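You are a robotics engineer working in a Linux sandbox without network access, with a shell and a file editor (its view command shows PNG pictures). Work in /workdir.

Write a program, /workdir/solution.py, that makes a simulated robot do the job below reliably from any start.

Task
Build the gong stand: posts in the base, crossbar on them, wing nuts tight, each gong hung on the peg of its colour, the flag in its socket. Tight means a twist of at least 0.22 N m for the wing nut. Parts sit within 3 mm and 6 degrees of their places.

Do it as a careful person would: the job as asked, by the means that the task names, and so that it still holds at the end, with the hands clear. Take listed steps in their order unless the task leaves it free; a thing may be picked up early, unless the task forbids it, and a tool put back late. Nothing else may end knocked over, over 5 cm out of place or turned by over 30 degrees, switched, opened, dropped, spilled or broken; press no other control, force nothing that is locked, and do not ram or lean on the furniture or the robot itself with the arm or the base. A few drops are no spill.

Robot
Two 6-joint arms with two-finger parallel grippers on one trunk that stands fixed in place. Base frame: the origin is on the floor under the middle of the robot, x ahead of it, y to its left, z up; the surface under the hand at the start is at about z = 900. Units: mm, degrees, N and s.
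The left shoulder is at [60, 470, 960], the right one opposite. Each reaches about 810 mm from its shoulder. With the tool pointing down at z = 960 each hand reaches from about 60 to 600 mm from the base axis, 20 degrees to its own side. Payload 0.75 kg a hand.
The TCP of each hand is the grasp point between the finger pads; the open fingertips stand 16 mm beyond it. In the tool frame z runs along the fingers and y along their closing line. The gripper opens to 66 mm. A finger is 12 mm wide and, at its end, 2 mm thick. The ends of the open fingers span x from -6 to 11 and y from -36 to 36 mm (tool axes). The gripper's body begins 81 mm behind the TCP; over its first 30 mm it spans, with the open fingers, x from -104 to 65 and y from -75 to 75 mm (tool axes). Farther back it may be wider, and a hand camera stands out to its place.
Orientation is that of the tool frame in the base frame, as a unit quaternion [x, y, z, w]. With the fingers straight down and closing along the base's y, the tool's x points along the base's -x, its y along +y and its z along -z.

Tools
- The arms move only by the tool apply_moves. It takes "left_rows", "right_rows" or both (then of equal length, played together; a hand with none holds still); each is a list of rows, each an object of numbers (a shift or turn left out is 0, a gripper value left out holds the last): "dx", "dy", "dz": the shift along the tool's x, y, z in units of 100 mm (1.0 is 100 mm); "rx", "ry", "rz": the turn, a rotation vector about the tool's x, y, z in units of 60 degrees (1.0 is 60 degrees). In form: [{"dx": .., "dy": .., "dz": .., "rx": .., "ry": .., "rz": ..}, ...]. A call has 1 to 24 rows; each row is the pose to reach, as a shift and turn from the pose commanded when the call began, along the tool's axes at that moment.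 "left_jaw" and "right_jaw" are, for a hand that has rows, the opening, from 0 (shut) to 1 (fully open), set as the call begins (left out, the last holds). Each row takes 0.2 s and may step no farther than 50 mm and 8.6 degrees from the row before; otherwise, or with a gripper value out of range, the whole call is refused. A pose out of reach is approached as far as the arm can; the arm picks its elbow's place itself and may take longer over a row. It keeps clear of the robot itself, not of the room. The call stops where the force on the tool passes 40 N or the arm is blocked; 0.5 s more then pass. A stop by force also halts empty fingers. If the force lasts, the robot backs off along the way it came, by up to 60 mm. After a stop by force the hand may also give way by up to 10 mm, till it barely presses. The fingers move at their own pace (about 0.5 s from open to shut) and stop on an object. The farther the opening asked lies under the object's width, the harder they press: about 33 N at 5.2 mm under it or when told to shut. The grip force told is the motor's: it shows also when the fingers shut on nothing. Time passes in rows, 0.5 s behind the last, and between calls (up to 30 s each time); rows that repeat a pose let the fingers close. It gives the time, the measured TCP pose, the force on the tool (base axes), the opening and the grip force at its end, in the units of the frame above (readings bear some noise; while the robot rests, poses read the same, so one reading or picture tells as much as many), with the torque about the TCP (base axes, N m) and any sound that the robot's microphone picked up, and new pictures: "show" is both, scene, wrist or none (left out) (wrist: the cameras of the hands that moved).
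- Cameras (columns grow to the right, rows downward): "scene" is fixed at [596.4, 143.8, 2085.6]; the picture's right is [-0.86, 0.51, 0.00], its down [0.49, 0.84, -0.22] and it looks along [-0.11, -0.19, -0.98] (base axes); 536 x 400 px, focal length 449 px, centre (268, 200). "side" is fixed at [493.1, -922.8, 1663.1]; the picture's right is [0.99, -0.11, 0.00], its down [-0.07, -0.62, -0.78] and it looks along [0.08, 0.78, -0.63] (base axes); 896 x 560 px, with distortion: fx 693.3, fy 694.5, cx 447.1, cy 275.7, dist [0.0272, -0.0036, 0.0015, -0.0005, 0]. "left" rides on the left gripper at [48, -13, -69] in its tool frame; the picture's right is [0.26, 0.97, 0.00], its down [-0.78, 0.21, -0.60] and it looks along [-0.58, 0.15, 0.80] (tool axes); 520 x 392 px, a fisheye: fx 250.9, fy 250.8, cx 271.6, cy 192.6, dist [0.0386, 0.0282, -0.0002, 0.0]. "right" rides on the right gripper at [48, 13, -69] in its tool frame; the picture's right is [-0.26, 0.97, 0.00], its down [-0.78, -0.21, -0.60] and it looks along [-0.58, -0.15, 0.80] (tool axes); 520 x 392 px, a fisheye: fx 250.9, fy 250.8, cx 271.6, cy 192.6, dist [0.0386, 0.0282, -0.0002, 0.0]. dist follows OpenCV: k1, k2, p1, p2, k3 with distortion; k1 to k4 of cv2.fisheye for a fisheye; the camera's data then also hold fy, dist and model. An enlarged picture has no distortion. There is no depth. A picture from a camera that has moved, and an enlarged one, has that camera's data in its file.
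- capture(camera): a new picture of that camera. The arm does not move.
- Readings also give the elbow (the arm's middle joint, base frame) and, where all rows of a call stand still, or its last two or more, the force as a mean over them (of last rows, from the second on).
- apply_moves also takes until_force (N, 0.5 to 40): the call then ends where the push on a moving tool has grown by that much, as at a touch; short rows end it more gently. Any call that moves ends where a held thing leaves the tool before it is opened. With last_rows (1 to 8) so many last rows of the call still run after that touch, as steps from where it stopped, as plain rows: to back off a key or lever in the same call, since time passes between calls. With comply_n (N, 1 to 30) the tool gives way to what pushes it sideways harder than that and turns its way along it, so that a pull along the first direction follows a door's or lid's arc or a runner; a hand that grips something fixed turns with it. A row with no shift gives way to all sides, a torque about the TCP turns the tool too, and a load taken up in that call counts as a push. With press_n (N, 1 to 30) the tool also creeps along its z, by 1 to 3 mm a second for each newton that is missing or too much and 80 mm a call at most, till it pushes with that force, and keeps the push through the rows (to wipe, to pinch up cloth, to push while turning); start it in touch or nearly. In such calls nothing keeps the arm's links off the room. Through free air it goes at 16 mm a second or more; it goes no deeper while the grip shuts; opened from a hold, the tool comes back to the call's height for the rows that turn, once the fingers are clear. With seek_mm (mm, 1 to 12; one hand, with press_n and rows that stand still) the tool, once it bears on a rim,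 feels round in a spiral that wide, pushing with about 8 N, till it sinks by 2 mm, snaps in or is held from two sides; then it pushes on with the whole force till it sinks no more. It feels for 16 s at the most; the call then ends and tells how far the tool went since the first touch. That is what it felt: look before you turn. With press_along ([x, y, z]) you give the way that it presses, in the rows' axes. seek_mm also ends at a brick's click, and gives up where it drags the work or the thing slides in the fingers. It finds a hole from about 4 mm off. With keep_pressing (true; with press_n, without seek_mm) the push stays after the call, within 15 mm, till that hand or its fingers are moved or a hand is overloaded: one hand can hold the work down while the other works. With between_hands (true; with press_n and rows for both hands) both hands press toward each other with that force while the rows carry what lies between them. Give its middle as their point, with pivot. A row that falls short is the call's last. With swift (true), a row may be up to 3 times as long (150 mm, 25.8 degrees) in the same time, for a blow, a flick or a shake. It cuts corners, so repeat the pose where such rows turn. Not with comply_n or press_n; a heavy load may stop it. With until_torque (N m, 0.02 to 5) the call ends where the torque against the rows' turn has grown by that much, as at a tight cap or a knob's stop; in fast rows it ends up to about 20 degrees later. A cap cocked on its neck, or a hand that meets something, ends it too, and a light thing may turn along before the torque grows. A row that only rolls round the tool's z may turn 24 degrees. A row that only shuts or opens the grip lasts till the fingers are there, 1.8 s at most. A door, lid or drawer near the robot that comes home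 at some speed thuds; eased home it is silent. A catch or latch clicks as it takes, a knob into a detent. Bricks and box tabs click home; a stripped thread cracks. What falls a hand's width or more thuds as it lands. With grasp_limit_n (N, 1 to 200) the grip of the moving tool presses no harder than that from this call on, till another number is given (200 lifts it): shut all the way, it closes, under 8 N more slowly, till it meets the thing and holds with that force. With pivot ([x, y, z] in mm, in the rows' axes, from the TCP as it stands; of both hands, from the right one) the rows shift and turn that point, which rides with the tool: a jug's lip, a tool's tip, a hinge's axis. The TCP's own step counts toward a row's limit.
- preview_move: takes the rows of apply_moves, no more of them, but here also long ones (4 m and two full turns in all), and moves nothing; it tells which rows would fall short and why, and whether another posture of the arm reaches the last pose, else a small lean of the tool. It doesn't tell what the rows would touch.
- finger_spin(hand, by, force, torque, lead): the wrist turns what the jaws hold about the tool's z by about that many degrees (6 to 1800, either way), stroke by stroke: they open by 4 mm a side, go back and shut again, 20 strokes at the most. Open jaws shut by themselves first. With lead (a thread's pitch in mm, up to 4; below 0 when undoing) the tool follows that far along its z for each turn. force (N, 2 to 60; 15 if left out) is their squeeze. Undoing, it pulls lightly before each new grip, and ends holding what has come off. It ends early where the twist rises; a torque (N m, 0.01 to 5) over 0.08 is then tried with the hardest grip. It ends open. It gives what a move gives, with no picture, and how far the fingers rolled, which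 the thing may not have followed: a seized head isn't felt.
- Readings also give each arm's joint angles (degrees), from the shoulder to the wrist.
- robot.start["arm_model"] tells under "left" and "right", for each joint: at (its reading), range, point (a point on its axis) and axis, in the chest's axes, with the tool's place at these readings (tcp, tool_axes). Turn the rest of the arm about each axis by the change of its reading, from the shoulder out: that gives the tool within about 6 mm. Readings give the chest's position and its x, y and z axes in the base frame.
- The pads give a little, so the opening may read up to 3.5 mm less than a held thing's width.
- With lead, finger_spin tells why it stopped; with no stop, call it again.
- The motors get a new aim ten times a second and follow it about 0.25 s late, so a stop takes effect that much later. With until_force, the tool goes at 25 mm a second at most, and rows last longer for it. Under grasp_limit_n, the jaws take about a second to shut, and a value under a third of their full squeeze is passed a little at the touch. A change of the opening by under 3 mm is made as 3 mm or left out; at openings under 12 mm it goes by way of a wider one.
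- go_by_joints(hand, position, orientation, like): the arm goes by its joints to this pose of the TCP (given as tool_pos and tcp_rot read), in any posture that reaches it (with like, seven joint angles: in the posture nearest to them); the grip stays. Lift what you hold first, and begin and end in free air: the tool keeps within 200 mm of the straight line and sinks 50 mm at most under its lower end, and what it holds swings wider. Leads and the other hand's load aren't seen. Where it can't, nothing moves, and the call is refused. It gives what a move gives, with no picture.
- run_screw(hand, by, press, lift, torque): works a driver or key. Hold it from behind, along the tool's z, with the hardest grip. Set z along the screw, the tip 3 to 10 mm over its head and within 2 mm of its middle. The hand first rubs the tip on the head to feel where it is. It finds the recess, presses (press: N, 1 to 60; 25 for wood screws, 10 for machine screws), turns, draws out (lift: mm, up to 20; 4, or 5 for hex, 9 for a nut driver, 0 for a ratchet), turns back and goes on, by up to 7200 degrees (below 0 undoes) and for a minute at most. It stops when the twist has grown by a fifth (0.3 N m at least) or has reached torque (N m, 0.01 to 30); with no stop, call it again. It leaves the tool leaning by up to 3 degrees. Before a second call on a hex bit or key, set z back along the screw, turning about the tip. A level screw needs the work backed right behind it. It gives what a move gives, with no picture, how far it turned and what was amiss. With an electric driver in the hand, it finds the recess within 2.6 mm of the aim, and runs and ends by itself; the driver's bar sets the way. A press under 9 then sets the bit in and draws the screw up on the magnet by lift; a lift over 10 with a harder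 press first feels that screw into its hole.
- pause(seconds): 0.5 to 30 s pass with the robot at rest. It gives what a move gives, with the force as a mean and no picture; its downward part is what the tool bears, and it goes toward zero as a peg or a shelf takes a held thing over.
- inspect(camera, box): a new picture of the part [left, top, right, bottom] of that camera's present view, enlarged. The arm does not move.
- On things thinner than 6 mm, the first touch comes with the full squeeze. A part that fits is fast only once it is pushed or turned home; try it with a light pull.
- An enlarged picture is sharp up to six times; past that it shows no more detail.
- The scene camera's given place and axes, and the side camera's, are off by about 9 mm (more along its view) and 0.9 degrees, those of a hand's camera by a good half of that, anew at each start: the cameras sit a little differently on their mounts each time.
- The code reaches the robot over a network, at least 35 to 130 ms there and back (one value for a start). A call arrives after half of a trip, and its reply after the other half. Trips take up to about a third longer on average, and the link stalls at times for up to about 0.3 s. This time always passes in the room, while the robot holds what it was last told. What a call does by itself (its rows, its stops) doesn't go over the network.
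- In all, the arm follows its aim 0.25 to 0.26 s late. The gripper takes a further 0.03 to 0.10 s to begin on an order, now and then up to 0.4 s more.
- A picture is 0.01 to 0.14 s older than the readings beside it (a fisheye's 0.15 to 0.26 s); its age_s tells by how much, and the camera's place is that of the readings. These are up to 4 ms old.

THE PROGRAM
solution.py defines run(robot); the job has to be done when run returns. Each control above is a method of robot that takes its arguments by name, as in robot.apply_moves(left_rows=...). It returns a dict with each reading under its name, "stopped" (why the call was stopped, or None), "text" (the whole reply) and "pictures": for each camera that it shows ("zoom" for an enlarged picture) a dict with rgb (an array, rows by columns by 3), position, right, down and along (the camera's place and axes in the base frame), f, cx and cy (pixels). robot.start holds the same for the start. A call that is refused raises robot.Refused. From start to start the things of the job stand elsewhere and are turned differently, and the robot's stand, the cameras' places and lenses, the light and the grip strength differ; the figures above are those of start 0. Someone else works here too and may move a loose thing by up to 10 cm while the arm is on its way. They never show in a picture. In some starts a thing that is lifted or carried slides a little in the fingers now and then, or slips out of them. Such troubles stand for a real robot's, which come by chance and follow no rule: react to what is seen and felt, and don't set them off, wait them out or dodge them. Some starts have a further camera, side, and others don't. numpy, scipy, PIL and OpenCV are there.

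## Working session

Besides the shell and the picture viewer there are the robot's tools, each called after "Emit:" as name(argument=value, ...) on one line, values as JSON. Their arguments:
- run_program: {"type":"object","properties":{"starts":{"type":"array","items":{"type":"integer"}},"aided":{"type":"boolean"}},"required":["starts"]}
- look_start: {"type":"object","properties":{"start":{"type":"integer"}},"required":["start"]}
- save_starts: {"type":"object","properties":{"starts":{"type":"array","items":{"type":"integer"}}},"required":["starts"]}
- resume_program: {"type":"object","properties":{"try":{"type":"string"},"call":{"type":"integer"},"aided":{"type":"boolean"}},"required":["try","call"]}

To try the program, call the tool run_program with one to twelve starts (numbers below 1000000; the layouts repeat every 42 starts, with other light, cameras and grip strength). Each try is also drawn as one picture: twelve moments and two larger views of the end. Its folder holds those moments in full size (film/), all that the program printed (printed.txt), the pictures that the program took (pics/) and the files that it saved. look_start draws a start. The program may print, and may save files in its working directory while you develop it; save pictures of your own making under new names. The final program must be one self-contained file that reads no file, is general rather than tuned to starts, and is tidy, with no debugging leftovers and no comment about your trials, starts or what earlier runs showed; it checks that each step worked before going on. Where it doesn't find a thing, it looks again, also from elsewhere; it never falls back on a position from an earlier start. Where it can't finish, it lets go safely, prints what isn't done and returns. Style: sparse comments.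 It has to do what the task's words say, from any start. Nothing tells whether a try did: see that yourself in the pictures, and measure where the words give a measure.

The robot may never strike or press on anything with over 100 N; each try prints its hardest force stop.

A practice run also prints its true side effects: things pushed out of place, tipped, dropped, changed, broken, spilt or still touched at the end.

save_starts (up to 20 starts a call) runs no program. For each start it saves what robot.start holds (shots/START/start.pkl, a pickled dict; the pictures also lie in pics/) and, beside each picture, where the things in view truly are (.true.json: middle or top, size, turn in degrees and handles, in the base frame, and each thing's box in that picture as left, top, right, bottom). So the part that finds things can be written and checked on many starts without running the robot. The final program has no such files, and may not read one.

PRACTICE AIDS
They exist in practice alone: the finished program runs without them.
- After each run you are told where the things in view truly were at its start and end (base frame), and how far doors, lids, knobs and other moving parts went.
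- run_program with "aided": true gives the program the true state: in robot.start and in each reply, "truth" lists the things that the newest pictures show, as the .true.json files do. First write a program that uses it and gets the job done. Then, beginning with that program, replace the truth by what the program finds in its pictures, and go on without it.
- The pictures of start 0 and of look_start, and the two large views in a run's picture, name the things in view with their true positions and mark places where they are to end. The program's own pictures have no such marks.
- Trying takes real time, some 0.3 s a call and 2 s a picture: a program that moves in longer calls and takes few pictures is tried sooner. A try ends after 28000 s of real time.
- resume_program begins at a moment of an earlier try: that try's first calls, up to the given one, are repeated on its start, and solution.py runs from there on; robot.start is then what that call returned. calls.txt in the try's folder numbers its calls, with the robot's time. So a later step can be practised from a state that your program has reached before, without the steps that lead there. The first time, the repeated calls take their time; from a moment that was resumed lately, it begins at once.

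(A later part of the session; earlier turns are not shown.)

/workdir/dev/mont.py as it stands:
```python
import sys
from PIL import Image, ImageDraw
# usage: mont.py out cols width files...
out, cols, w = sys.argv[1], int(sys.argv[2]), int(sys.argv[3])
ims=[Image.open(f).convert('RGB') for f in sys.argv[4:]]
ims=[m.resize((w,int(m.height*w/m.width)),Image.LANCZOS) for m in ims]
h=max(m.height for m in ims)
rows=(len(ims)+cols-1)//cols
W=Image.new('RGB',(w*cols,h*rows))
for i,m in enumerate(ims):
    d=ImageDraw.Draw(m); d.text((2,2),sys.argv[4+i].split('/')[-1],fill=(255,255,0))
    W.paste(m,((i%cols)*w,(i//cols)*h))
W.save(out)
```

```bash
cd /workdir/runs/025_start1; sed -n '/CHECKPOINT 2/,$p' log.txt | cut -c1-200 | head -70; cd ../025_start4;  sed -n '/CHECKPOINT 3/,$p' log.txt | grep -v '   fit' | cut -c1-200
```

```text
[145 266/244] CHECKPOINT 2 call 145
[145 266/245] plan 0.2s crossbar ('right', 6.6, array([-0.3,  0. , -0.9]), array([17.,  0., 18.])) ('right', 4.2, array([-0.3,  0. , -0.9]), array([17.,  0., 18.]))
[148 273/249]   fit right crossbar q 0.73 sup 242 [ 0.3  1.1  0.9 -0.  -0.4 -0.2] sd [2.1 2.1 2.1 3.  3.  3. ]
[151 275/252]   fit right crossbar q 0.72 sup 245 [-0.  -0.2  0.2 -0.3 -0.2  0.1] sd [1.1 1.1 1.1 1.  1.  1. ]
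[153 279/255] closed right crossbar 17.7 18
[155 281/258]   fit right crossbar q 0.71 sup 219 [-0.2 -0.  -0.4 -0.  -0.2  0. ] sd [1.2 2.2 2.5 4.2 2.2 2.2]
[155 281/258] plan 0.0s crossbar ('right', 0.0, array([-0.3, -0. , -0.9]), array([16.,  0., 18.])) ('right', 3.0, array([-0.3, -0. , -0.9]), array([16.,  0., 18.]))
[159 294/273]   fit right crossbar q 0.80 sup 235 [-0.1  1.  -8.9 -7.1  0.8  0.3] sd [1.  2.1 2.3 3.8 1.5 1.2]
[160 300/279] seat watch  [-7.9  0.2  8.3 -2.3  2.3 43.8] [-3.5 -2.6 -4.3]
[161 300/280]   fit scene post q 0.83 sup 52 [ 3.5 -0.  -0.8 -0.1  1.8 -0. ] sd [1.8 2.3 1.6 1.5 1.2 1.5]
[161 300/280]   fit scene crossbar q 0.85 sup 186 [ 0.5 -0.9 -1.  -0.2  0.8 -0. ] sd [1.5 1.3 2.  1.2 1.6 1.1]
[162 300/281]   fit left post q 0.82 sup 37 [-1.2 -0.6 -0.6 -0.3  0.1  0.1] sd [1.4 1.3 1.4 1.1 1.1 1.4]
[162 300/281]   fit left crossbar q 0.65 sup 98 [ 0.4 -0.9 -0.  -0.5 -0.1 -0. ] sd [1.3 1.1 1.9 1.1 1.4 1.1]
[163 300/283]   fit right crossbar q 0.77 sup 73 [ 0.3  0.   0.7 -0.3  0.4  0.2] sd [1.1 1.  1.2 1.  1.2 1. ]
[164 300/284]   fit scene post q 0.77 sup 57 [-0.1 -0.4  0.1  0.1  0.1  0.3] sd [1.2 1.1 1.4 1.1 1.1 1.3]
[164 300/284]   fit scene crossbar q 0.79 sup 59 [ 0.2 -0.1 -0.  -0.2  0.5  0.1] sd [1.1 1.  1.5 1.  1.2 1. ]
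[169 307/291] seat hover (32, 1.5) [-1.6 -0.3 31.5 -0.8 -0.3 32.5] [-1.5  1.1 -4. ]
[170 307/291]   fit scene post q 0.88 sup 37 [-0.1 -0.8 -0.   0.6 -0.1  0. ] sd [1.1 1.  1.3 1.  1.1 1.3]
[170 307/292]   fit scene crossbar q 0.66 sup 172 [-0.4 -2.4 -0.9 -0.6  0.1 -0.1] sd [1.2 1.1 1.4 1.  1.2 1. ]
[171 307/293]   fit left post q 0.40 sup 32 [-0.4 -0.   0.7  0.5  0.3  0.6] sd [1.1 1.1 1.1 1.  1.1 1.3]
[171 307/293]   fit left crossbar q 0.23 sup 29 [ 0.6  0.8  1.  -1.5 -1.3  0.2] sd [1.5 1.2 2.7 1.8 1.7 1.2]
[172 307/295]   fit right post q 0.22 sup 3 [ 0.3 -0.   0.1 -0.1 -0.1  0. ] sd [1.2 1.2 1.3 1.1 1.1 1.3]
[172 307/295]   fit right crossbar q 0.58 sup 60 [ 4.3  1.8 11.4 -5.3  0.9  2.3] sd [2.  1.2 4.3 1.8 1.7 1.2]
[173 307/296]   fit scene post q 0.84 sup 32 [ 0.1  0.  -0.  -0.   0.  -0. ] sd [1.1 1.  1.3 1.  1.  1.2]
[173 307/296]   fit scene crossbar q 0.65 sup 65 [-0.6  0.8 -0.9 -0.   0.9 -0.1] sd [1.1 1.1 1.5 1.2 1.4 1. ]
[174 307/298] STOP apply_moves stopped in row 3 (right hand): the held thing left the tool; the commanded pose is now the measured one
[174 310/298] TROUBLE Slipped the crossbar slipped from the right hand send<_send2<play<line<hover<g<enter<lay_bar
[176 313/300] shed 1.7s right
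[212 382/378] TROUBLE Trouble the crossbar is nowhere to be seen locate<g<refind<g
[212 382/378] plan 0.1s crossbar ('right', 3.9, array([-0.5,  0. , -0.9]), array([10.,  0., 21.])) ('right', 4.0, array([-0.5,  0. , -0.9]), array([10.,  0., 21.]))
[216 394/386]   fit right crossbar q 0.20 sup 72 [-1.5  1.2 -0.8  0.5 -1.4  1.3] sd [2.2 2.2 2.4 3.1 3.1 3. ]
[216 394/386] TROUBLE Lost the crossbar is not where it was thought to be reach_for<pick<bring<lay_bar
[251 471/482] TROUBLE Trouble the crossbar is nowhere to be seen locate<g<refind<g
[251 471/482] plan 0.1s crossbar ('right', 3.9, array([-0.5,  0. , -0.9]), array([10.,  0., 21.])) ('right', 4.0, array([-0.5,  0. , -0.9]), array([10.,  0., 21.]))
[255 486/493]   fit right crossbar q 0.20 sup 74 [-1.5 -0.6  0.9 -1.3 -0.5  0.8] sd [2.2 2.2 2.4 3.1 3.1 3. ]
[255 486/493] TROUBLE Lost the crossbar is not where it was thought to be reach_for<pick<bring<lay_bar
[290 567/595] TROUBLE Trouble the crossbar is nowhere to be seen locate<g<refind<g
[290 567/595] STEP 2 the crossbar on the posts the crossbar is nowhere to be seen
[290 567/595] CHECKPOINT end call 290
[286 437/418] CHECKPOINT 3 call 286
[286 437/419] plan 1.3s wing nut ('right', 11.0, array([ 0. , -0.7, -0.7]), array([ 0.,  4., 28.])) ('right', 7.5, array([ 0. , -0.7, -0.7]), array([ 0.,  4., 28.]))
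[300 472/443] closed right wing nut 34.3 35
[302 474/447] plan 1.0s wing nut ('right', 0.0, array([ 0. , -0.7, -0.7]), array([-0.,  5., 28.])) ('right', 6.1, array([ 0. , -0.7, -0.7]), array([-0.,  5., 28.]))
[313 497/470] put_down 23.5s 
[313 497/471] TROUBLE Trouble no grip brings the wing nut to its place plan<g<bring<fetch<start_nut
[313 497/471] TROUBLE Trouble no grip brings the wing nut to its place plan<g<bring<fetch<start_nut
[313 497/471] TROUBLE Trouble no grip brings the wing nut to its place plan<g<bring<fetch<start_nut
[313 497/472] TROUBLE Trouble no grip brings the wing nut to its place plan<g<bring<fetch<start_nut
[313 497/472] TROUBLE Trouble no grip brings the wing nut to its place plan<g<bring<fetch<start_nut
[313 497/472] TROUBLE Trouble no grip brings the wing nut to its place plan<g<bring<fetch<start_nut
[313 497/472] STEP 3 a wing nut on its stud no grip brings the wing nut to its place
[313 497/472] CHECKPOINT end call 313
```

```bash
cd /workdir/runs/025_start0; sed -n '/CHECKPOINT 5/,$p' log.txt | cut -c1-130 | head -50; awk '$1>=293 && $1<=330 {printf "%d aim-q %.1f %.1f %.1f %.1f %.1f %.1f q3 %.0f roll %.0f F %.1f %.1f %.1f T %.2f w %.1f\n",$1,$3-$9,$4-$10,$5-$11,$6-$12,$7-$13,$8-$14,$11,$14,$15,$16,$17,$20,$33}' moves.txt
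```

```text
[276 463/442] CHECKPOINT 5 call 276
[279 469/447]   fit left post q 0.90 sup 46 [-0.9  1.5 -0.6  0.1  0.1 -0.2] sd [2.6 2.3 2.1 3.1 3.1 3.1]
[283 473/450]   fit left post q 0.85 sup 44 [-0.7 -0.4  0.5 -0.1 -0.1  0. ] sd [1.5 1.1 1.2 1.  1.3 1.3]
[286 477/454] closed left post 15.2 16
[290 484/461]   fit scene base q 0.74 sup 190 [ 4.7  5.1  1.2 -0.2  0.7 -1.6] sd [8.9 4.2 1.3 1.  1.  3.8]
[291 484/462]   fit left base q 0.84 sup 104 [-0.2 -0.4 -0.8 -0.1 -0.2  0. ] sd [1.3 1.3 1.2 1.  1.  1. ]
[292 484/463]   fit scene crossbar q 0.75 sup 340 [-0.7 -0.9 -0.8 -0.1 -0.1 -0.3] sd [3.6 2.3 1.7 1.1 4.3 1.3]
[293 484/464]   fit left base q 0.83 sup 103 [ 0.2 -0.  -0.2 -0.  -0.2 -0.1] sd [1.2 1.  1.1 1.  1.  1. ]
[293 484/464]   fit left post q 0.71 sup 36 [-0.5 -1.4  0.1  0.2 -0.1  0.2] sd [1.7 1.3 1.1 1.1 1.4 1.3]
[293 484/464] draw_near 22.4s left post
[298 503/477]   fit left crossbar q 0.71 sup 33 [-0.1  0.3 -0.5 -0.  -0.5  0.1] sd [1.3 1.3 1.5 1.1 1.9 1. ]
[299 503/478]   fit left wing_nut q 0.76 sup 66 [ 1.7  0.6 -1.6  0.1  0.6  3.4] sd [2.2 1.3 1.3 1.4 1.5 1.4]
[301 505/480]   fit left crossbar q 0.78 sup 36 [ 0.2  0.2 -0.3 -0.1 -0.8  0.1] sd [1.  1.  1.3 1.1 1.8 1. ]
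[302 505/481]   fit left wing_nut q 0.79 sup 55 [-0.  -0.5  0.3  0.5 -0.4  1.1] sd [1.  1.  1.2 1.3 1.2 1.2]
[310 520/494]   fit left crossbar q 0.75 sup 38 [-0.1 -0.4  1.   0.4 -1.1  0.1] sd [2.1 1.6 1.4 1.1 2.5 1.1]
[311 520/495]   fit left wing_nut q 0.79 sup 54 [ 1.  -0.5  0.6  0.4  0.3 -3.2] sd [ 2.1  1.7  1.3  1.6  1.7 14.7]
[322 537/511]   fit left crossbar q 0.77 sup 34 [ 0.5 -0.3  1.3  0.3 -0.   0.7] sd [2.2 1.6 1.4 1.1 2.8 1.2]
[323 537/512]   fit left wing_nut q 0.80 sup 56 [-0.6 -0.2  0.  -0.2  0.1 -3.8] sd [ 2.3  1.8  1.3  1.8  1.8 14.8]
[333 553/526]   fit left crossbar q 0.72 sup 35 [ 0.2 -0.4 -0.5  0.1 -1.  -0.3] sd [2.2 1.6 1.4 1.1 3.  1.2]
[334 553/526]   fit left wing_nut q 0.78 sup 55 [-0.   0.8  0.5 -0.1  0.4 -1.3] sd [ 2.3  1.8  1.3  1.9  1.9 14.8]
[345 570/540]   fit left crossbar q 0.85 sup 41 [-0.7  0.8 -0.4 -0.1 -0.6 -0.3] sd [2.2 1.6 1.4 1.1 3.  1.2]
[346 570/541]   fit left wing_nut q 0.81 sup 57 [ 1.  -0.5  0.5 -0.1  0.1 -1.2] sd [ 2.4  1.8  1.3  1.9  2.  14.8]
[354 583/552]   fit left crossbar q 0.88 sup 37 [ 0.1  0.3 -0.3 -0.1  0.5  0.2] sd [2.2 1.6 1.3 1.1 3.  1.2]
[355 583/553]   fit left wing_nut q 0.80 sup 55 [-0.3 -0.3  0.3  0.  -0.2  0.7] sd [ 2.4  1.8  1.3  1.9  2.  14.8]
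[362 593/563] STOP apply_moves stopped in row 3 (left hand): the held thing left the tool; the commanded pose is now the measured 
[366 600/569]   fit left crossbar q 0.79 sup 47 [-0.4  0.8 -0.4  0.   0.5  0.1] sd [2.2 1.6 1.3 1.1 3.  1.2]
[367 600/570]   fit left wing_nut q 0.79 sup 54 [ 0.6 -0.7  0.3  0.2 -0.   2.8] sd [ 2.4  1.8  1.3  1.9  2.1 14.8]
[378 616/584]   fit left post q 0.75 sup 43 [-0.5  1.5 -0.  -0.4 -0.1 -3.7] sd [1.8 1.6 1.3 1.2 1.3 1.6]
[378 616/584]   fit left crossbar q 0.73 sup 89 [ 0.4 -0.1 -0.4  0.   0.5  0. ] sd [2.1 1.5 1.4 1.1 2.4 1.2]
[379 616/585]   fit left wing_nut q 0.76 sup 56 [-0.2  0.2 -1.5 -0.1  1.3  0.3] sd [ 1.7  1.5  1.3  1.8  2.  14.8]
[387 629/599]   fit left post q 0.83 sup 36 [-1.1  0.2 -0.  -0.3 -0.4 -0.1] sd [1.7 1.5 1.2 1.1 1.3 1.3]
[387 629/599]   fit left crossbar q 0.75 sup 95 [-0.4  0.1  0.9 -0.3 -0.4 -0.1] sd [2.1 1.4 1.4 1.1 2.3 1.2]
[388 629/601]   fit left wing_nut q 0.75 sup 65 [ 0.5 -0.1 -0.4 -0.1  1.1 -3. ] sd [ 1.7  1.2  1.3  1.6  2.2 14.8]
[398 645/616]   fit left post q 0.90 sup 39 [-1.   0.1 -0.  -0.  -0.3 -0. ] sd [1.7 1.4 1.3 1.1 1.3 1.4]
[398 645/616]   fit left crossbar q 0.76 sup 95 [ 0.1 -0.1  0.6 -0.3 -0.3 -0.2] sd [2.1 1.4 1.4 1.1 2.4 1.2]
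[399 645/617]   fit left wing_nut q 0.76 sup 67 [ 1.7  0.1 -0.7 -0.1  2.1 -3.4] sd [ 1.7  1.2  1.3  1.6  2.2 14.8]
[410 662/634]   fit left post q 0.88 sup 37 [ 0.   0.2 -0.  -0.6 -0.1 -0. ] sd [1.7 1.4 1.3 1.1 1.3 1.4]
[410 662/635]   fit left crossbar q 0.75 sup 87 [ 0.4  0.5  0.1 -0.3 -0.  -0.3] sd [2.1 1.4 1.4 1.1 2.4 1.2]
[411 662/636]   fit left wing_nut q 0.76 sup 66 [ 0.5  0.3 -0.4 -0.3  0.1 -1.8] sd [ 1.7  1.2  1.3  1.7  2.2 14.8]
[420 677/652]   fit left post q 0.92 sup 40 [ 0.1 -0.1 -0.  -0.2 -0.3 -0. ] sd [1.7 1.4 1.3 1.1 1.3 1.4]
[420 677/652]   fit left crossbar q 0.72 sup 81 [-0.   0.1  0.3 -0.7 -0.2 -0. ] sd [2.1 1.4 1.4 1.1 2.4 1.2]
[421 677/653]   fit left wing_nut q 0.76 sup 64 [ 0.   0.1 -0.2  0.2 -0.6 -3.1] sd [ 1.7  1.2  1.3  1.7  2.1 14.7]
[429 691/668]   fit left post q 0.91 sup 45 [-0.9  1.  -0.5  0.4 -0.2  0.8] sd [1.6 1.4 1.3 1.1 1.3 1.4]
[429 691/668]   fit left crossbar q 0.72 sup 77 [-0.5 -0.2  0.  -0.2  0.1 -0.2] sd [2.1 1.4 1.3 1.1 2.4 1.2]
[430 691/669]   fit left wing_nut q 0.74 sup 61 [ 1.6 -1.2  0.  -0.2 -0.1 -3.4] sd [ 1.3  1.2  1.3  1.6  2.  14.7]
[434 698/681] STOP apply_moves stopped in row 3 (left hand): the held thing left the tool; the commanded pose is now the measured 
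[438 706/686]   fit left post q 0.50 sup 21 [-0.7  3.8 -0.   0.2 -0.  -0.2] sd [1.6 1.4 1.3 1.1 1.3 1.4]
[438 706/686]   fit left crossbar q 0.18 sup 20 [ 2.5  1.1 -1.1  0.5 -1.7 -2.2] sd [2.2 1.6 1.3 1.1 2.3 1.2]
[439 706/687]   fit left wing_nut q 0.72 sup 56 [ 1.7  1.9 -1.5  0.3 -0.5  1.7] sd [ 2.2  1.7  1.3  1.7  2.1 14.8]
[447 715/703] STOP apply_moves stopped in row 2 (left hand): the held thing left the tool; the commanded pose is now the measured 
294 aim-q -0.2 -2.0 -0.2 -0.0 -0.1 0.4 q3 75 roll 74 F 0.7 -2.4 -0.1 T 0.02 w 50.2
297 aim-q 0.3 -0.5 -1.2 0.1 0.3 -0.4 q3 29 roll -136 F -1.1 0.6 -1.0 T -0.01 w 50.2
300 aim-q 0.3 -0.2 -0.8 -0.0 0.4 -0.3 q3 29 roll -139 F 0.2 -0.4 1.0 T -0.01 w 50.2
303 aim-q 0.3 -0.3 -1.0 -0.1 0.3 -0.4 q3 29 roll -139 F -1.1 1.1 0.5 T -0.04 w 50.2
304 aim-q 0.3 -0.5 -0.7 -0.0 -0.1 -0.4 q3 29 roll -139 F -1.5 2.3 -0.7 T -0.01 w 21.2
305 aim-q -0.4 -2.0 -0.3 0.1 0.0 0.5 q3 25 roll 60 F 3.7 -4.7 0.8 T 0.08 w 19.7
306 aim-q -0.3 -1.4 -0.7 0.1 -0.2 -0.4 q3 24 roll 51 F -0.3 2.3 -0.8 T -0.04 w 22.2
307 aim-q -0.3 -1.5 -1.2 0.1 0.8 -0.3 q3 25 roll 51 F 2.9 -4.1 1.5 T -0.02 w 50.2
308 aim-q -0.2 -2.1 -0.9 -0.1 -0.1 -0.1 q3 24 roll 50 F 0.2 0.5 -1.2 T -0.02 w 50.2
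309 aim-q 0.4 -1.9 -0.4 -0.3 0.1 -0.1 q3 29 roll -144 F 2.9 -3.9 1.2 T -0.01 w 50.2
312 aim-q 0.2 -0.1 -1.2 0.2 0.5 0.0 q3 29 roll -144 F -0.9 0.0 0.3 T 0.03 w 50.2
313 aim-q 0.1 -0.2 -1.6 0.3 0.5 0.2 q3 29 roll -144 F -2.4 3.3 -1.8 T 0.03 w 50.2
314 aim-q -0.1 -0.3 -1.6 0.3 0.5 0.3 q3 29 roll -144 F -2.9 4.4 -2.2 T 0.03 w 50.2
315 aim-q -0.2 -0.9 -0.8 0.3 0.2 0.1 q3 28 roll -144 F -0.7 1.2 -1.5 T 0.01 w 50.2
316 aim-q -0.2 -0.9 -0.7 -0.2 -0.0 0.2 q3 28 roll -144 F -1.0 1.6 -0.4 T -0.03 w 21.2
317 aim-q -0.3 -2.0 -0.4 -0.0 0.2 0.2 q3 25 roll 56 F 2.7 -3.6 0.9 T 0.02 w 20.6
318 aim-q -0.2 -0.8 -1.1 -0.1 0.1 -0.3 q3 24 roll 46 F -1.0 1.7 -1.5 T 0.00 w 20.6
319 aim-q -0.2 -1.0 -0.8 -0.2 0.2 -0.1 q3 24 roll 46 F 1.1 -0.5 1.2 T -0.06 w 49.7
320 aim-q -0.1 -2.1 -0.3 -0.2 0.0 0.1 q3 24 roll 45 F 3.7 -2.8 1.2 T -0.03 w 49.7
321 aim-q 0.3 -1.8 -0.5 -0.2 0.2 -0.2 q3 29 roll -149 F 2.0 -2.2 1.1 T 0.04 w 49.7
324 aim-q 0.3 0.2 -1.3 -0.2 0.9 -0.1 q3 29 roll -149 F -0.5 1.0 0.3 T -0.01 w 49.7
325 aim-q 0.3 -0.1 -1.7 -0.0 0.5 -0.1 q3 29 roll -149 F -3.1 3.1 -2.4 T -0.01 w 49.7
326 aim-q 0.2 -0.6 -0.7 0.1 -0.3 0.1 q3 28 roll -149 F -3.7 4.5 -1.9 T -0.03 w 49.7
327 aim-q 0.2 -0.7 -0.5 0.0 -0.4 0.0 q3 28 roll -149 F -2.4 1.3 -0.5 T -0.03 w 20.6
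328 aim-q -0.3 -1.9 -0.3 -0.1 -0.3 0.7 q3 24 roll 50 F 0.7 0.0 -1.0 T 0.06 w 20.9
329 aim-q -0.2 -1.2 -0.7 -0.2 -0.3 -0.3 q3 24 roll 41 F -0.5 0.5 -0.5 T -0.02 w 20.6
330 aim-q -0.2 -1.1 -0.9 -0.2 -0.1 -0.2 q3 24 roll 41 F -0.7 0.0 -0.3 T -0.01 w 49.7
```

```bash
cd /workdir/runs/025_start0; sed -n '/^\[447 /,/^\[487/p' log.txt | cut -c1-130 | head -30; awk '$1>=422 && $1<=464 {printf "%d aim-q %.1f %.1f %.1f %.1f %.1f %.1f q3 %.0f roll %.0f F %.1f %.1f %.1f T %.2f w %.1f\n",$1,$3-$9,$4-$10,$5-$11,$6-$12,$7-$13,$8-$14,$11,$14,$15,$16,$17,$20,$33}' moves.txt; python3 /workdir/dev/mont.py /workdir/pics/m.png 4 380 f0302* f0430* f0439* $(ls f045*nut* f046*nut* | head -3) ../025_start1/f0155* ../025_start1/f0159*
```

```text
[447 715/703] STOP apply_moves stopped in row 2 (left hand): the held thing left the tool; the commanded pose is now the measured 
[448 717/705] STOP apply_moves stopped in row 1 (left hand): the held thing left the tool; the commanded pose is now the measured 
[461 735/729]   fit left post q 0.06 sup 2 [ 0.1 -0.3  0.  -0.  -0.   0. ] sd [1.7 1.5 1.3 1.1 1.3 1.5]
[461 735/729]   fit left crossbar q 0.07 sup 5 [ 0.4 -0.5  0.1  0.  -0.6 -0.1] sd [2.8 1.9 1.4 1.1 3.  1.2]
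[462 735/730]   fit left wing_nut q 0.12 sup 10 [-6.4 -0.1 -0.1  0.9 -3.3 14.8] sd [ 2.4  1.8  1.3  1.8  2.1 14.8]
[463 735/731]   fit left wing_nut q 0.13 sup 11 [-5.6  2.5 -0.9  0.7 -2.  15.1] sd [ 3.7  3.4  3.1  4.3  4.4 15.3]
[464 735/732]   fit left wing_nut q 0.23 sup 18 [ 17.1  -1.9  14.1   0.4   0.2 -15.7] sd [ 6.4  6.2  6.1  8.1  8.2 16.8]
[464 735/732] TROUBLE Lost the wing nut is not where it was thought to be see<tighten
[468 751/743]   fit scene base q 0.03 sup 8 [-0.1  0.2  0.   0.2  0.   0.8] sd [1.7 1.5 1.3 1.  1.  1.1]
[469 751/744]   fit scene base q 0.05 sup 10 [-1.2  2.   0.1 -1.   0.6  2.5] sd [3.3 3.2 3.1 4.  4.  4. ]
[470 751/745]   fit scene base q 0.06 sup 12 [-3.9  2.2  0.4 -2.9  2.6  1.1] sd [6.2 6.1 6.1 8.  8.  8. ]
[483 751/756]   fit scene base q 0.84 sup 175 [-0.4 -0.3  1.6  0.2  0.8  0.1] sd [2.7 2.7 1.3 1.  1.  2.6]
[483 751/756] locate 11.0s  base
[485 761/759]   fit left wing_nut q 0.70 sup 53 [-2.6 -0.2  0.9 -0.2 -1.3 12.7] sd [ 2.8  2.1  1.6  1.8  2.2 14.8]
[486 761/760]   fit scene wing_nut q 0.72 sup 33 [-0.3 -0.8 -0.   0.5 -0.5  3. ] sd [1.5 1.6 1.5 1.4 1.4 2.9]
[486 761/760] refind 27.8s  wing nut
[490 771/766]   fit left post q 0.72 sup 36 [-0.5  0.1  0.   0.4  0.5  0.3] sd [1.3 1.3 1.3 1.1 1.1 1.5]
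[490 771/766]   fit left crossbar q 0.81 sup 60 [-0.6 -0.6 -1.3  0.5  0.7  0.1] sd [2.7 1.7 1.4 1.2 2.9 1.3]
[491 771/767]   fit left wing_nut q 0.82 sup 51 [-0.3  0.4 -1.1  0.   0.  -0.4] sd [1.1 1.1 1.2 1.3 1.4 1.4]
[493 773/769]   fit left post q 0.74 sup 33 [ 0.8 -0.9  0.   0.  -0.2 -0.1] sd [1.1 1.1 1.2 1.  1.1 1.3]
[493 773/769]   fit left crossbar q 0.80 sup 67 [ 0.5  0.1 -0.5  0.1 -0.1  0.2] sd [1.1 1.  1.2 1.1 1.5 1.1]
[494 773/770]   fit left wing_nut q 0.88 sup 55 [ 0.8  1.1 -1.1 -0.7  0.9  0.2] sd [1.1 1.  1.2 1.3 1.3 1.2]
[505 785/784] STOP apply_moves stopped in row 3 (left hand): the held thing left the tool; the commanded pose is now the measured 
[516 802/810]   fit left post q 0.08 sup 2 [ 0.1  0.  -0.   0.  -0.  -0. ] sd [1.6 1.4 1.3 1.1 1.2 1.3]
[516 802/810]   fit left crossbar q 0.17 sup 12 [ 5.  -1.3  0.4 -0.2  0.1  0.6] sd [2.2 1.6 1.3 1.2 2.2 1.2]
[517 802/811]   fit left wing_nut q 0.11 sup 8 [ 0.2  0.  -0.1 -0.1  0.4 17. ] sd [ 2.3  1.8  1.3  1.6  1.8 14.7]
[518 802/812]   fit left wing_nut q 0.30 sup 18 [-4.4  9.4  1.5  0.3 -1.1  6.2] sd [ 3.6  3.4  3.1  4.2  4.3 15.2]
[519 802/813]   fit left wing_nut q 0.32 sup 20 [-4.8  8.7  3.   1.7 -1.6  7.5] sd [ 6.3  6.2  6.   8.1  8.1 16.7]
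[519 802/813] TROUBLE Lost the wing nut is not where it was thought to be see<tighten
[522 813/820]   fit scene base q 0.14 sup 31 [-0.9  0.5  0.  -0.   0.2 -1.1] sd [1.1 1.2 1.3 1.  1.  1. ]
422 aim-q 0.3 0.5 -0.3 -0.0 -0.0 0.0 q3 24 roll -50 F -3.3 3.5 -1.6 T 0.04 w 49.7
423 aim-q 0.3 0.3 0.0 0.1 -0.2 -0.0 q3 24 roll -50 F -1.4 2.1 -1.4 T 0.01 w 20.6
424 aim-q 0.4 -0.5 -0.3 -0.0 0.7 0.4 q3 30 roll 150 F 3.0 -5.1 2.9 T 0.07 w 21.1
425 aim-q 0.3 0.6 -0.5 0.1 0.1 -0.3 q3 29 roll 140 F -0.9 1.0 -0.8 T -0.02 w 20.8
426 aim-q 0.3 0.6 -0.6 -0.1 0.1 -0.3 q3 29 roll 140 F -3.6 3.3 -2.0 T -0.02 w 49.8
427 aim-q 0.3 -0.9 -0.2 -0.2 -0.2 -0.3 q3 29 roll 140 F -0.7 -0.4 -0.5 T -0.02 w 49.8
428 aim-q 0.3 0.5 -0.4 -0.1 -0.2 -0.5 q3 25 roll -54 F -2.8 2.9 -1.8 T -0.02 w 49.8
431 aim-q -0.0 0.8 -0.9 0.1 0.2 -0.6 q3 25 roll -54 F -3.5 3.6 -2.5 T -0.01 w 49.8
432 aim-q -0.0 0.8 -0.8 -0.0 0.3 -0.3 q3 25 roll -55 F 1.0 1.3 0.4 T -0.03 w 20.8
433 aim-q -0.1 -0.9 0.5 0.0 -0.3 1.4 q3 28 roll 143 F 1.4 -2.0 2.1 T 0.41 w 22.8
434 aim-q 0.0 0.0 0.0 0.0 0.0 0.0 q3 29 roll 134 F -1.4 2.0 -0.5 T 0.03 w 21.1
435 aim-q 0.0 0.0 0.0 0.0 0.0 0.0 q3 29 roll 134 F 0.2 0.3 -1.1 T 0.01 w 50.2
436 aim-q -0.3 -0.9 -0.5 -0.0 0.0 0.3 q3 29 roll 134 F 0.4 1.1 -1.4 T 0.03 w 50.2
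437 aim-q 0.2 0.2 -0.0 0.2 0.2 -0.4 q3 24 roll -59 F 1.2 -1.7 1.2 T -0.05 w 50.2
440 aim-q 0.2 0.3 -0.1 0.3 -0.1 -0.3 q3 25 roll -60 F -2.3 3.1 -1.6 T -0.01 w 50.2
441 aim-q 0.2 -0.2 -0.5 0.2 -0.1 -0.2 q3 25 roll -60 F -2.2 1.6 -1.0 T -0.01 w 50.2
442 aim-q 0.1 -0.2 -0.6 0.2 0.7 -0.1 q3 25 roll -60 F 2.2 -3.0 2.0 T -0.05 w 21.1
443 aim-q -0.2 0.3 -0.1 -0.0 0.2 0.5 q3 24 roll -38 F 0.1 0.9 0.6 T 0.07 w 21.1
444 aim-q -0.6 0.4 -0.1 0.0 0.4 0.8 q3 23 roll -17 F 0.2 -1.5 0.6 T 0.26 w 23.8
445 aim-q -0.6 0.5 0.2 0.0 0.6 1.0 q3 23 roll -12 F 2.2 -1.4 3.1 T 0.29 w 23.9
446 aim-q -0.5 0.4 0.3 0.0 0.6 1.0 q3 23 roll -7 F -0.2 -0.6 1.0 T 0.23 w 23.8
447 aim-q 0.0 0.0 0.0 0.0 0.0 0.0 q3 22 roll -1 F -0.4 -0.2 -0.7 T 0.10 w 20.2
448 aim-q 0.0 0.0 0.0 0.0 0.0 0.0 q3 23 roll 1 F 0.6 -1.2 1.2 T -0.05 w 21.4
449 aim-q 0.5 -1.1 0.9 0.6 0.1 1.2 q3 23 roll 42 F 3.7 -9.6 2.9 T 0.16 w 21.2
450 aim-q 1.0 -1.2 1.2 0.6 0.1 1.1 q3 23 roll 47 F 3.1 -10.5 4.0 T 0.16 w 21.2
451 aim-q 1.0 -0.8 0.5 0.7 0.4 1.1 q3 24 roll 52 F 2.5 -10.9 3.4 T 0.15 w 21.1
452 aim-q 1.0 0.0 0.7 0.6 -0.1 1.1 q3 24 roll 57 F -1.0 -6.1 2.7 T 0.13 w 21.2
453 aim-q 1.4 -0.8 0.6 0.8 0.3 1.3 q3 25 roll 78 F 2.3 -10.3 3.0 T 0.11 w 20.8
454 aim-q 1.5 -0.8 0.5 0.9 0.2 1.1 q3 27 roll 101 F 0.8 -9.7 3.2 T 0.07 w 20.6
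455 aim-q 1.7 -0.7 0.5 1.2 0.1 0.9 q3 28 roll 123 F -1.1 -8.3 1.7 T 0.05 w 20.4
456 aim-q 1.8 -0.4 0.6 1.1 -0.3 1.3 q3 28 roll 139 F -3.0 -4.6 2.7 T 0.07 w 20.6
457 aim-q 1.8 0.9 0.0 0.8 0.2 0.2 q3 28 roll 129 F -3.8 -3.8 3.7 T -0.04 w 20.6
458 aim-q 1.5 0.9 0.4 0.7 0.1 0.2 q3 28 roll 129 F -2.8 -3.4 4.8 T 0.02 w 48.8
459 aim-q 1.4 0.0 0.8 0.7 -0.2 0.6 q3 28 roll 129 F -1.8 -5.4 5.1 T 0.03 w 49.0
460 aim-q -1.0 0.3 0.3 -0.5 -0.3 0.0 q3 25 roll -65 F 1.7 2.3 1.0 T -0.10 w 49.3ls: cannot access 'f045*nut*': No such file or directory
```

```bash
cd /workdir/runs/025_start1; ls top*; awk '$1>=152 && $1<=176 {printf "%d %d aim-q %.1f %.1f %.1f F %.1f %.1f %.1f T %.2f %.2f %.2f w %.1f\n",$1,$2,$3-$9,$4-$10,$5-$11,$15,$16,$17,$18,$19,$20,$33}' moves.txt; python3 -c "
import cv2,glob
f=sorted(glob.glob('top*.jpg'))[1]; cv2.imwrite('/tmp/t.jpg',cv2.imread(f)[400:850,60:510])"; python3 /workdir/dev/mont.py /workdir/pics/m.png 4 400 f0155* f0159* f0162*cross* f0171*cross* f0172*cross* /tmp/t.jpg ../025_start0/f0430* ../025_start0/f0438*cross*
```

```text
top0019.jpg
top0019.pkl
top0193.jpg
top0193.pkl
top0196.jpg
top0196.pkl
top0198.jpg
top0198.pkl
top0200.jpg
top0200.pkl
top0202.jpg
top0202.pkl
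top0204.jpg
top0204.pkl
top0206.jpg
top0206.pkl
top0208.jpg
top0208.pkl
top0210.jpg
top0210.pkl
top0212.jpg
top0212.pkl
top0232.jpg
top0232.pkl
top0235.jpg
top0235.pkl
top0237.jpg
top0237.pkl
top0239.jpg
top0239.pkl
top0241.jpg
top0241.pkl
top0243.jpg
top0243.pkl
top0245.jpg
top0245.pkl
top0247.jpg
top0247.pkl
top0249.jpg
top0249.pkl
top0251.jpg
top0251.pkl
top0271.jpg
top0271.pkl
top0274.jpg
top0274.pkl
top0276.jpg
top0276.pkl
top0278.jpg
top0278.pkl
top0280.jpg
top0280.pkl
top0282.jpg
top0282.pkl
top0284.jpg
top0284.pkl
top0286.jpg
top0286.pkl
top0288.jpg
top0288.pkl
top0290.jpg
top0290.pkl
152 -1 aim-q 0.4 -0.2 -0.4 F 0.7 0.5 0.4 T -0.05 0.00 0.01 w 30.2
153 -1 aim-q 0.3 -0.2 -0.5 F -1.2 -2.1 5.8 T 0.02 -0.06 -0.07 w 17.7
154 -1 aim-q 0.2 -1.9 -1.7 F 0.4 -0.7 -3.8 T 0.00 -0.06 0.06 w 17.7
158 -1 aim-q -0.5 -0.4 -2.0 F -3.3 -2.6 -5.1 T -0.01 0.05 0.14 w 17.4
160 1 aim-q 0.2 -0.8 -0.2 F 1.9 -0.3 0.3 T -0.02 0.04 0.02 w 66.1
165 -1 aim-q -0.8 -2.5 -0.3 F 1.3 3.1 -1.0 T -0.06 0.04 0.16 w 17.7
166 -1 aim-q -0.8 -2.2 -0.9 F 2.6 3.2 -1.9 T -0.03 0.06 0.19 w 17.7
167 -1 aim-q -0.9 -2.2 -1.3 F -0.7 0.4 -4.0 T 0.04 0.02 0.24 w 17.7
168 -1 aim-q -0.9 -2.3 -1.2 F -1.6 -0.1 -5.0 T 0.05 0.00 0.20 w 17.7
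169 -1 aim-q -0.9 -2.2 -1.1 F -1.5 1.1 -4.0 T -0.02 0.02 0.15 w 17.7
175 -1 aim-q 0.0 -0.0 0.0 F 0.7 0.3 0.3 T -0.03 0.00 0.00 w 9.9
176 -1 aim-q -0.2 -0.7 -0.8 F 0.0 0.5 -0.9 T 0.02 -0.02 0.03 w 9.9
```

View /workdir/pics/m.png

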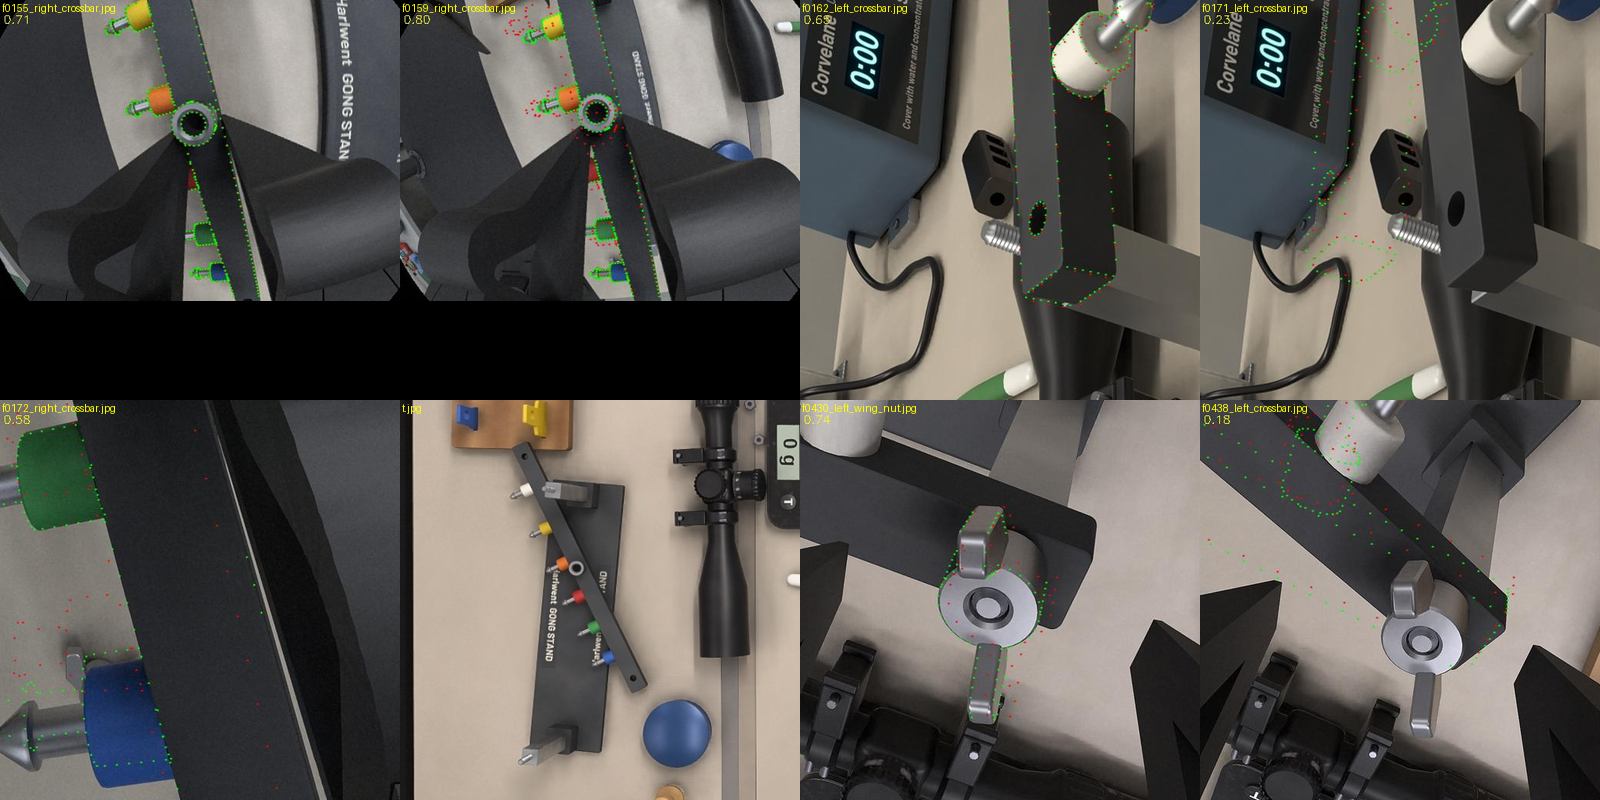

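```bash
cd /workdir; ls; wc -l src/* dev/*.py
```

```text
dev
pics
runs
shots
solution.py
src
start0
   115 src/s00_geom.py
   110 src/s10_shape.py
   101 src/s15_parts.py
   198 src/s20_view.py
    95 src/s25_space.py
    71 src/s30_chain.py
   109 src/s35_world.py
   222 src/s40_arm.py
    94 src/s45_kinds.py
   159 src/s50_scene.py
   177 src/s55_survey.py
   304 src/s60_handle.py
   171 src/s70_join.py
   119 src/s75_nuts.py
   134 src/s80_job.py
    11 dev/a1.py
    18 dev/a10.py
    44 dev/a11.py
     7 dev/a12.py
    32 dev/a13.py
     9 dev/a14.py
     7 dev/a15.py
    23 dev/a16.py
    25 dev/a17.py
    23 dev/a18.py
    16 dev/a19.py
    13 dev/a2.py
    16 dev/a20.py
     8 dev/a21.py
     8 dev/a3.py
    17 dev/a4.py
    15 dev/a5.py
    11 dev/a6.py
    28 dev/a7.py
    28 dev/a8.py
    33 dev/a9.py
    20 dev/b1.py
    31 dev/b2.py
     4 dev/build.py
    38 dev/bundle.py
    19 dev/e1.py
    40 dev/e10.py
     9 dev/e11.py
    31 dev/e2.py
    29 dev/e3.py
    25 dev/e4.py
    30 dev/e5.py
    21 dev/e6.py
    30 dev/e7.py
    32 dev/e8.py
    53 dev/e9.py
     4 dev/ed.py
   104 dev/h.py
    27 dev/kin.py
    21 dev/lib.py
    14 dev/m1.py
    13 dev/mont.py
     5 dev/off.py
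    19 dev/p2.py
    14 dev/p3.py
    53 dev/p4.py
    56 dev/p5.py
    42 dev/p6.py
    29 dev/pj.py
    39 dev/probe_lib.py
    19 dev/u.py
  3442 total
```

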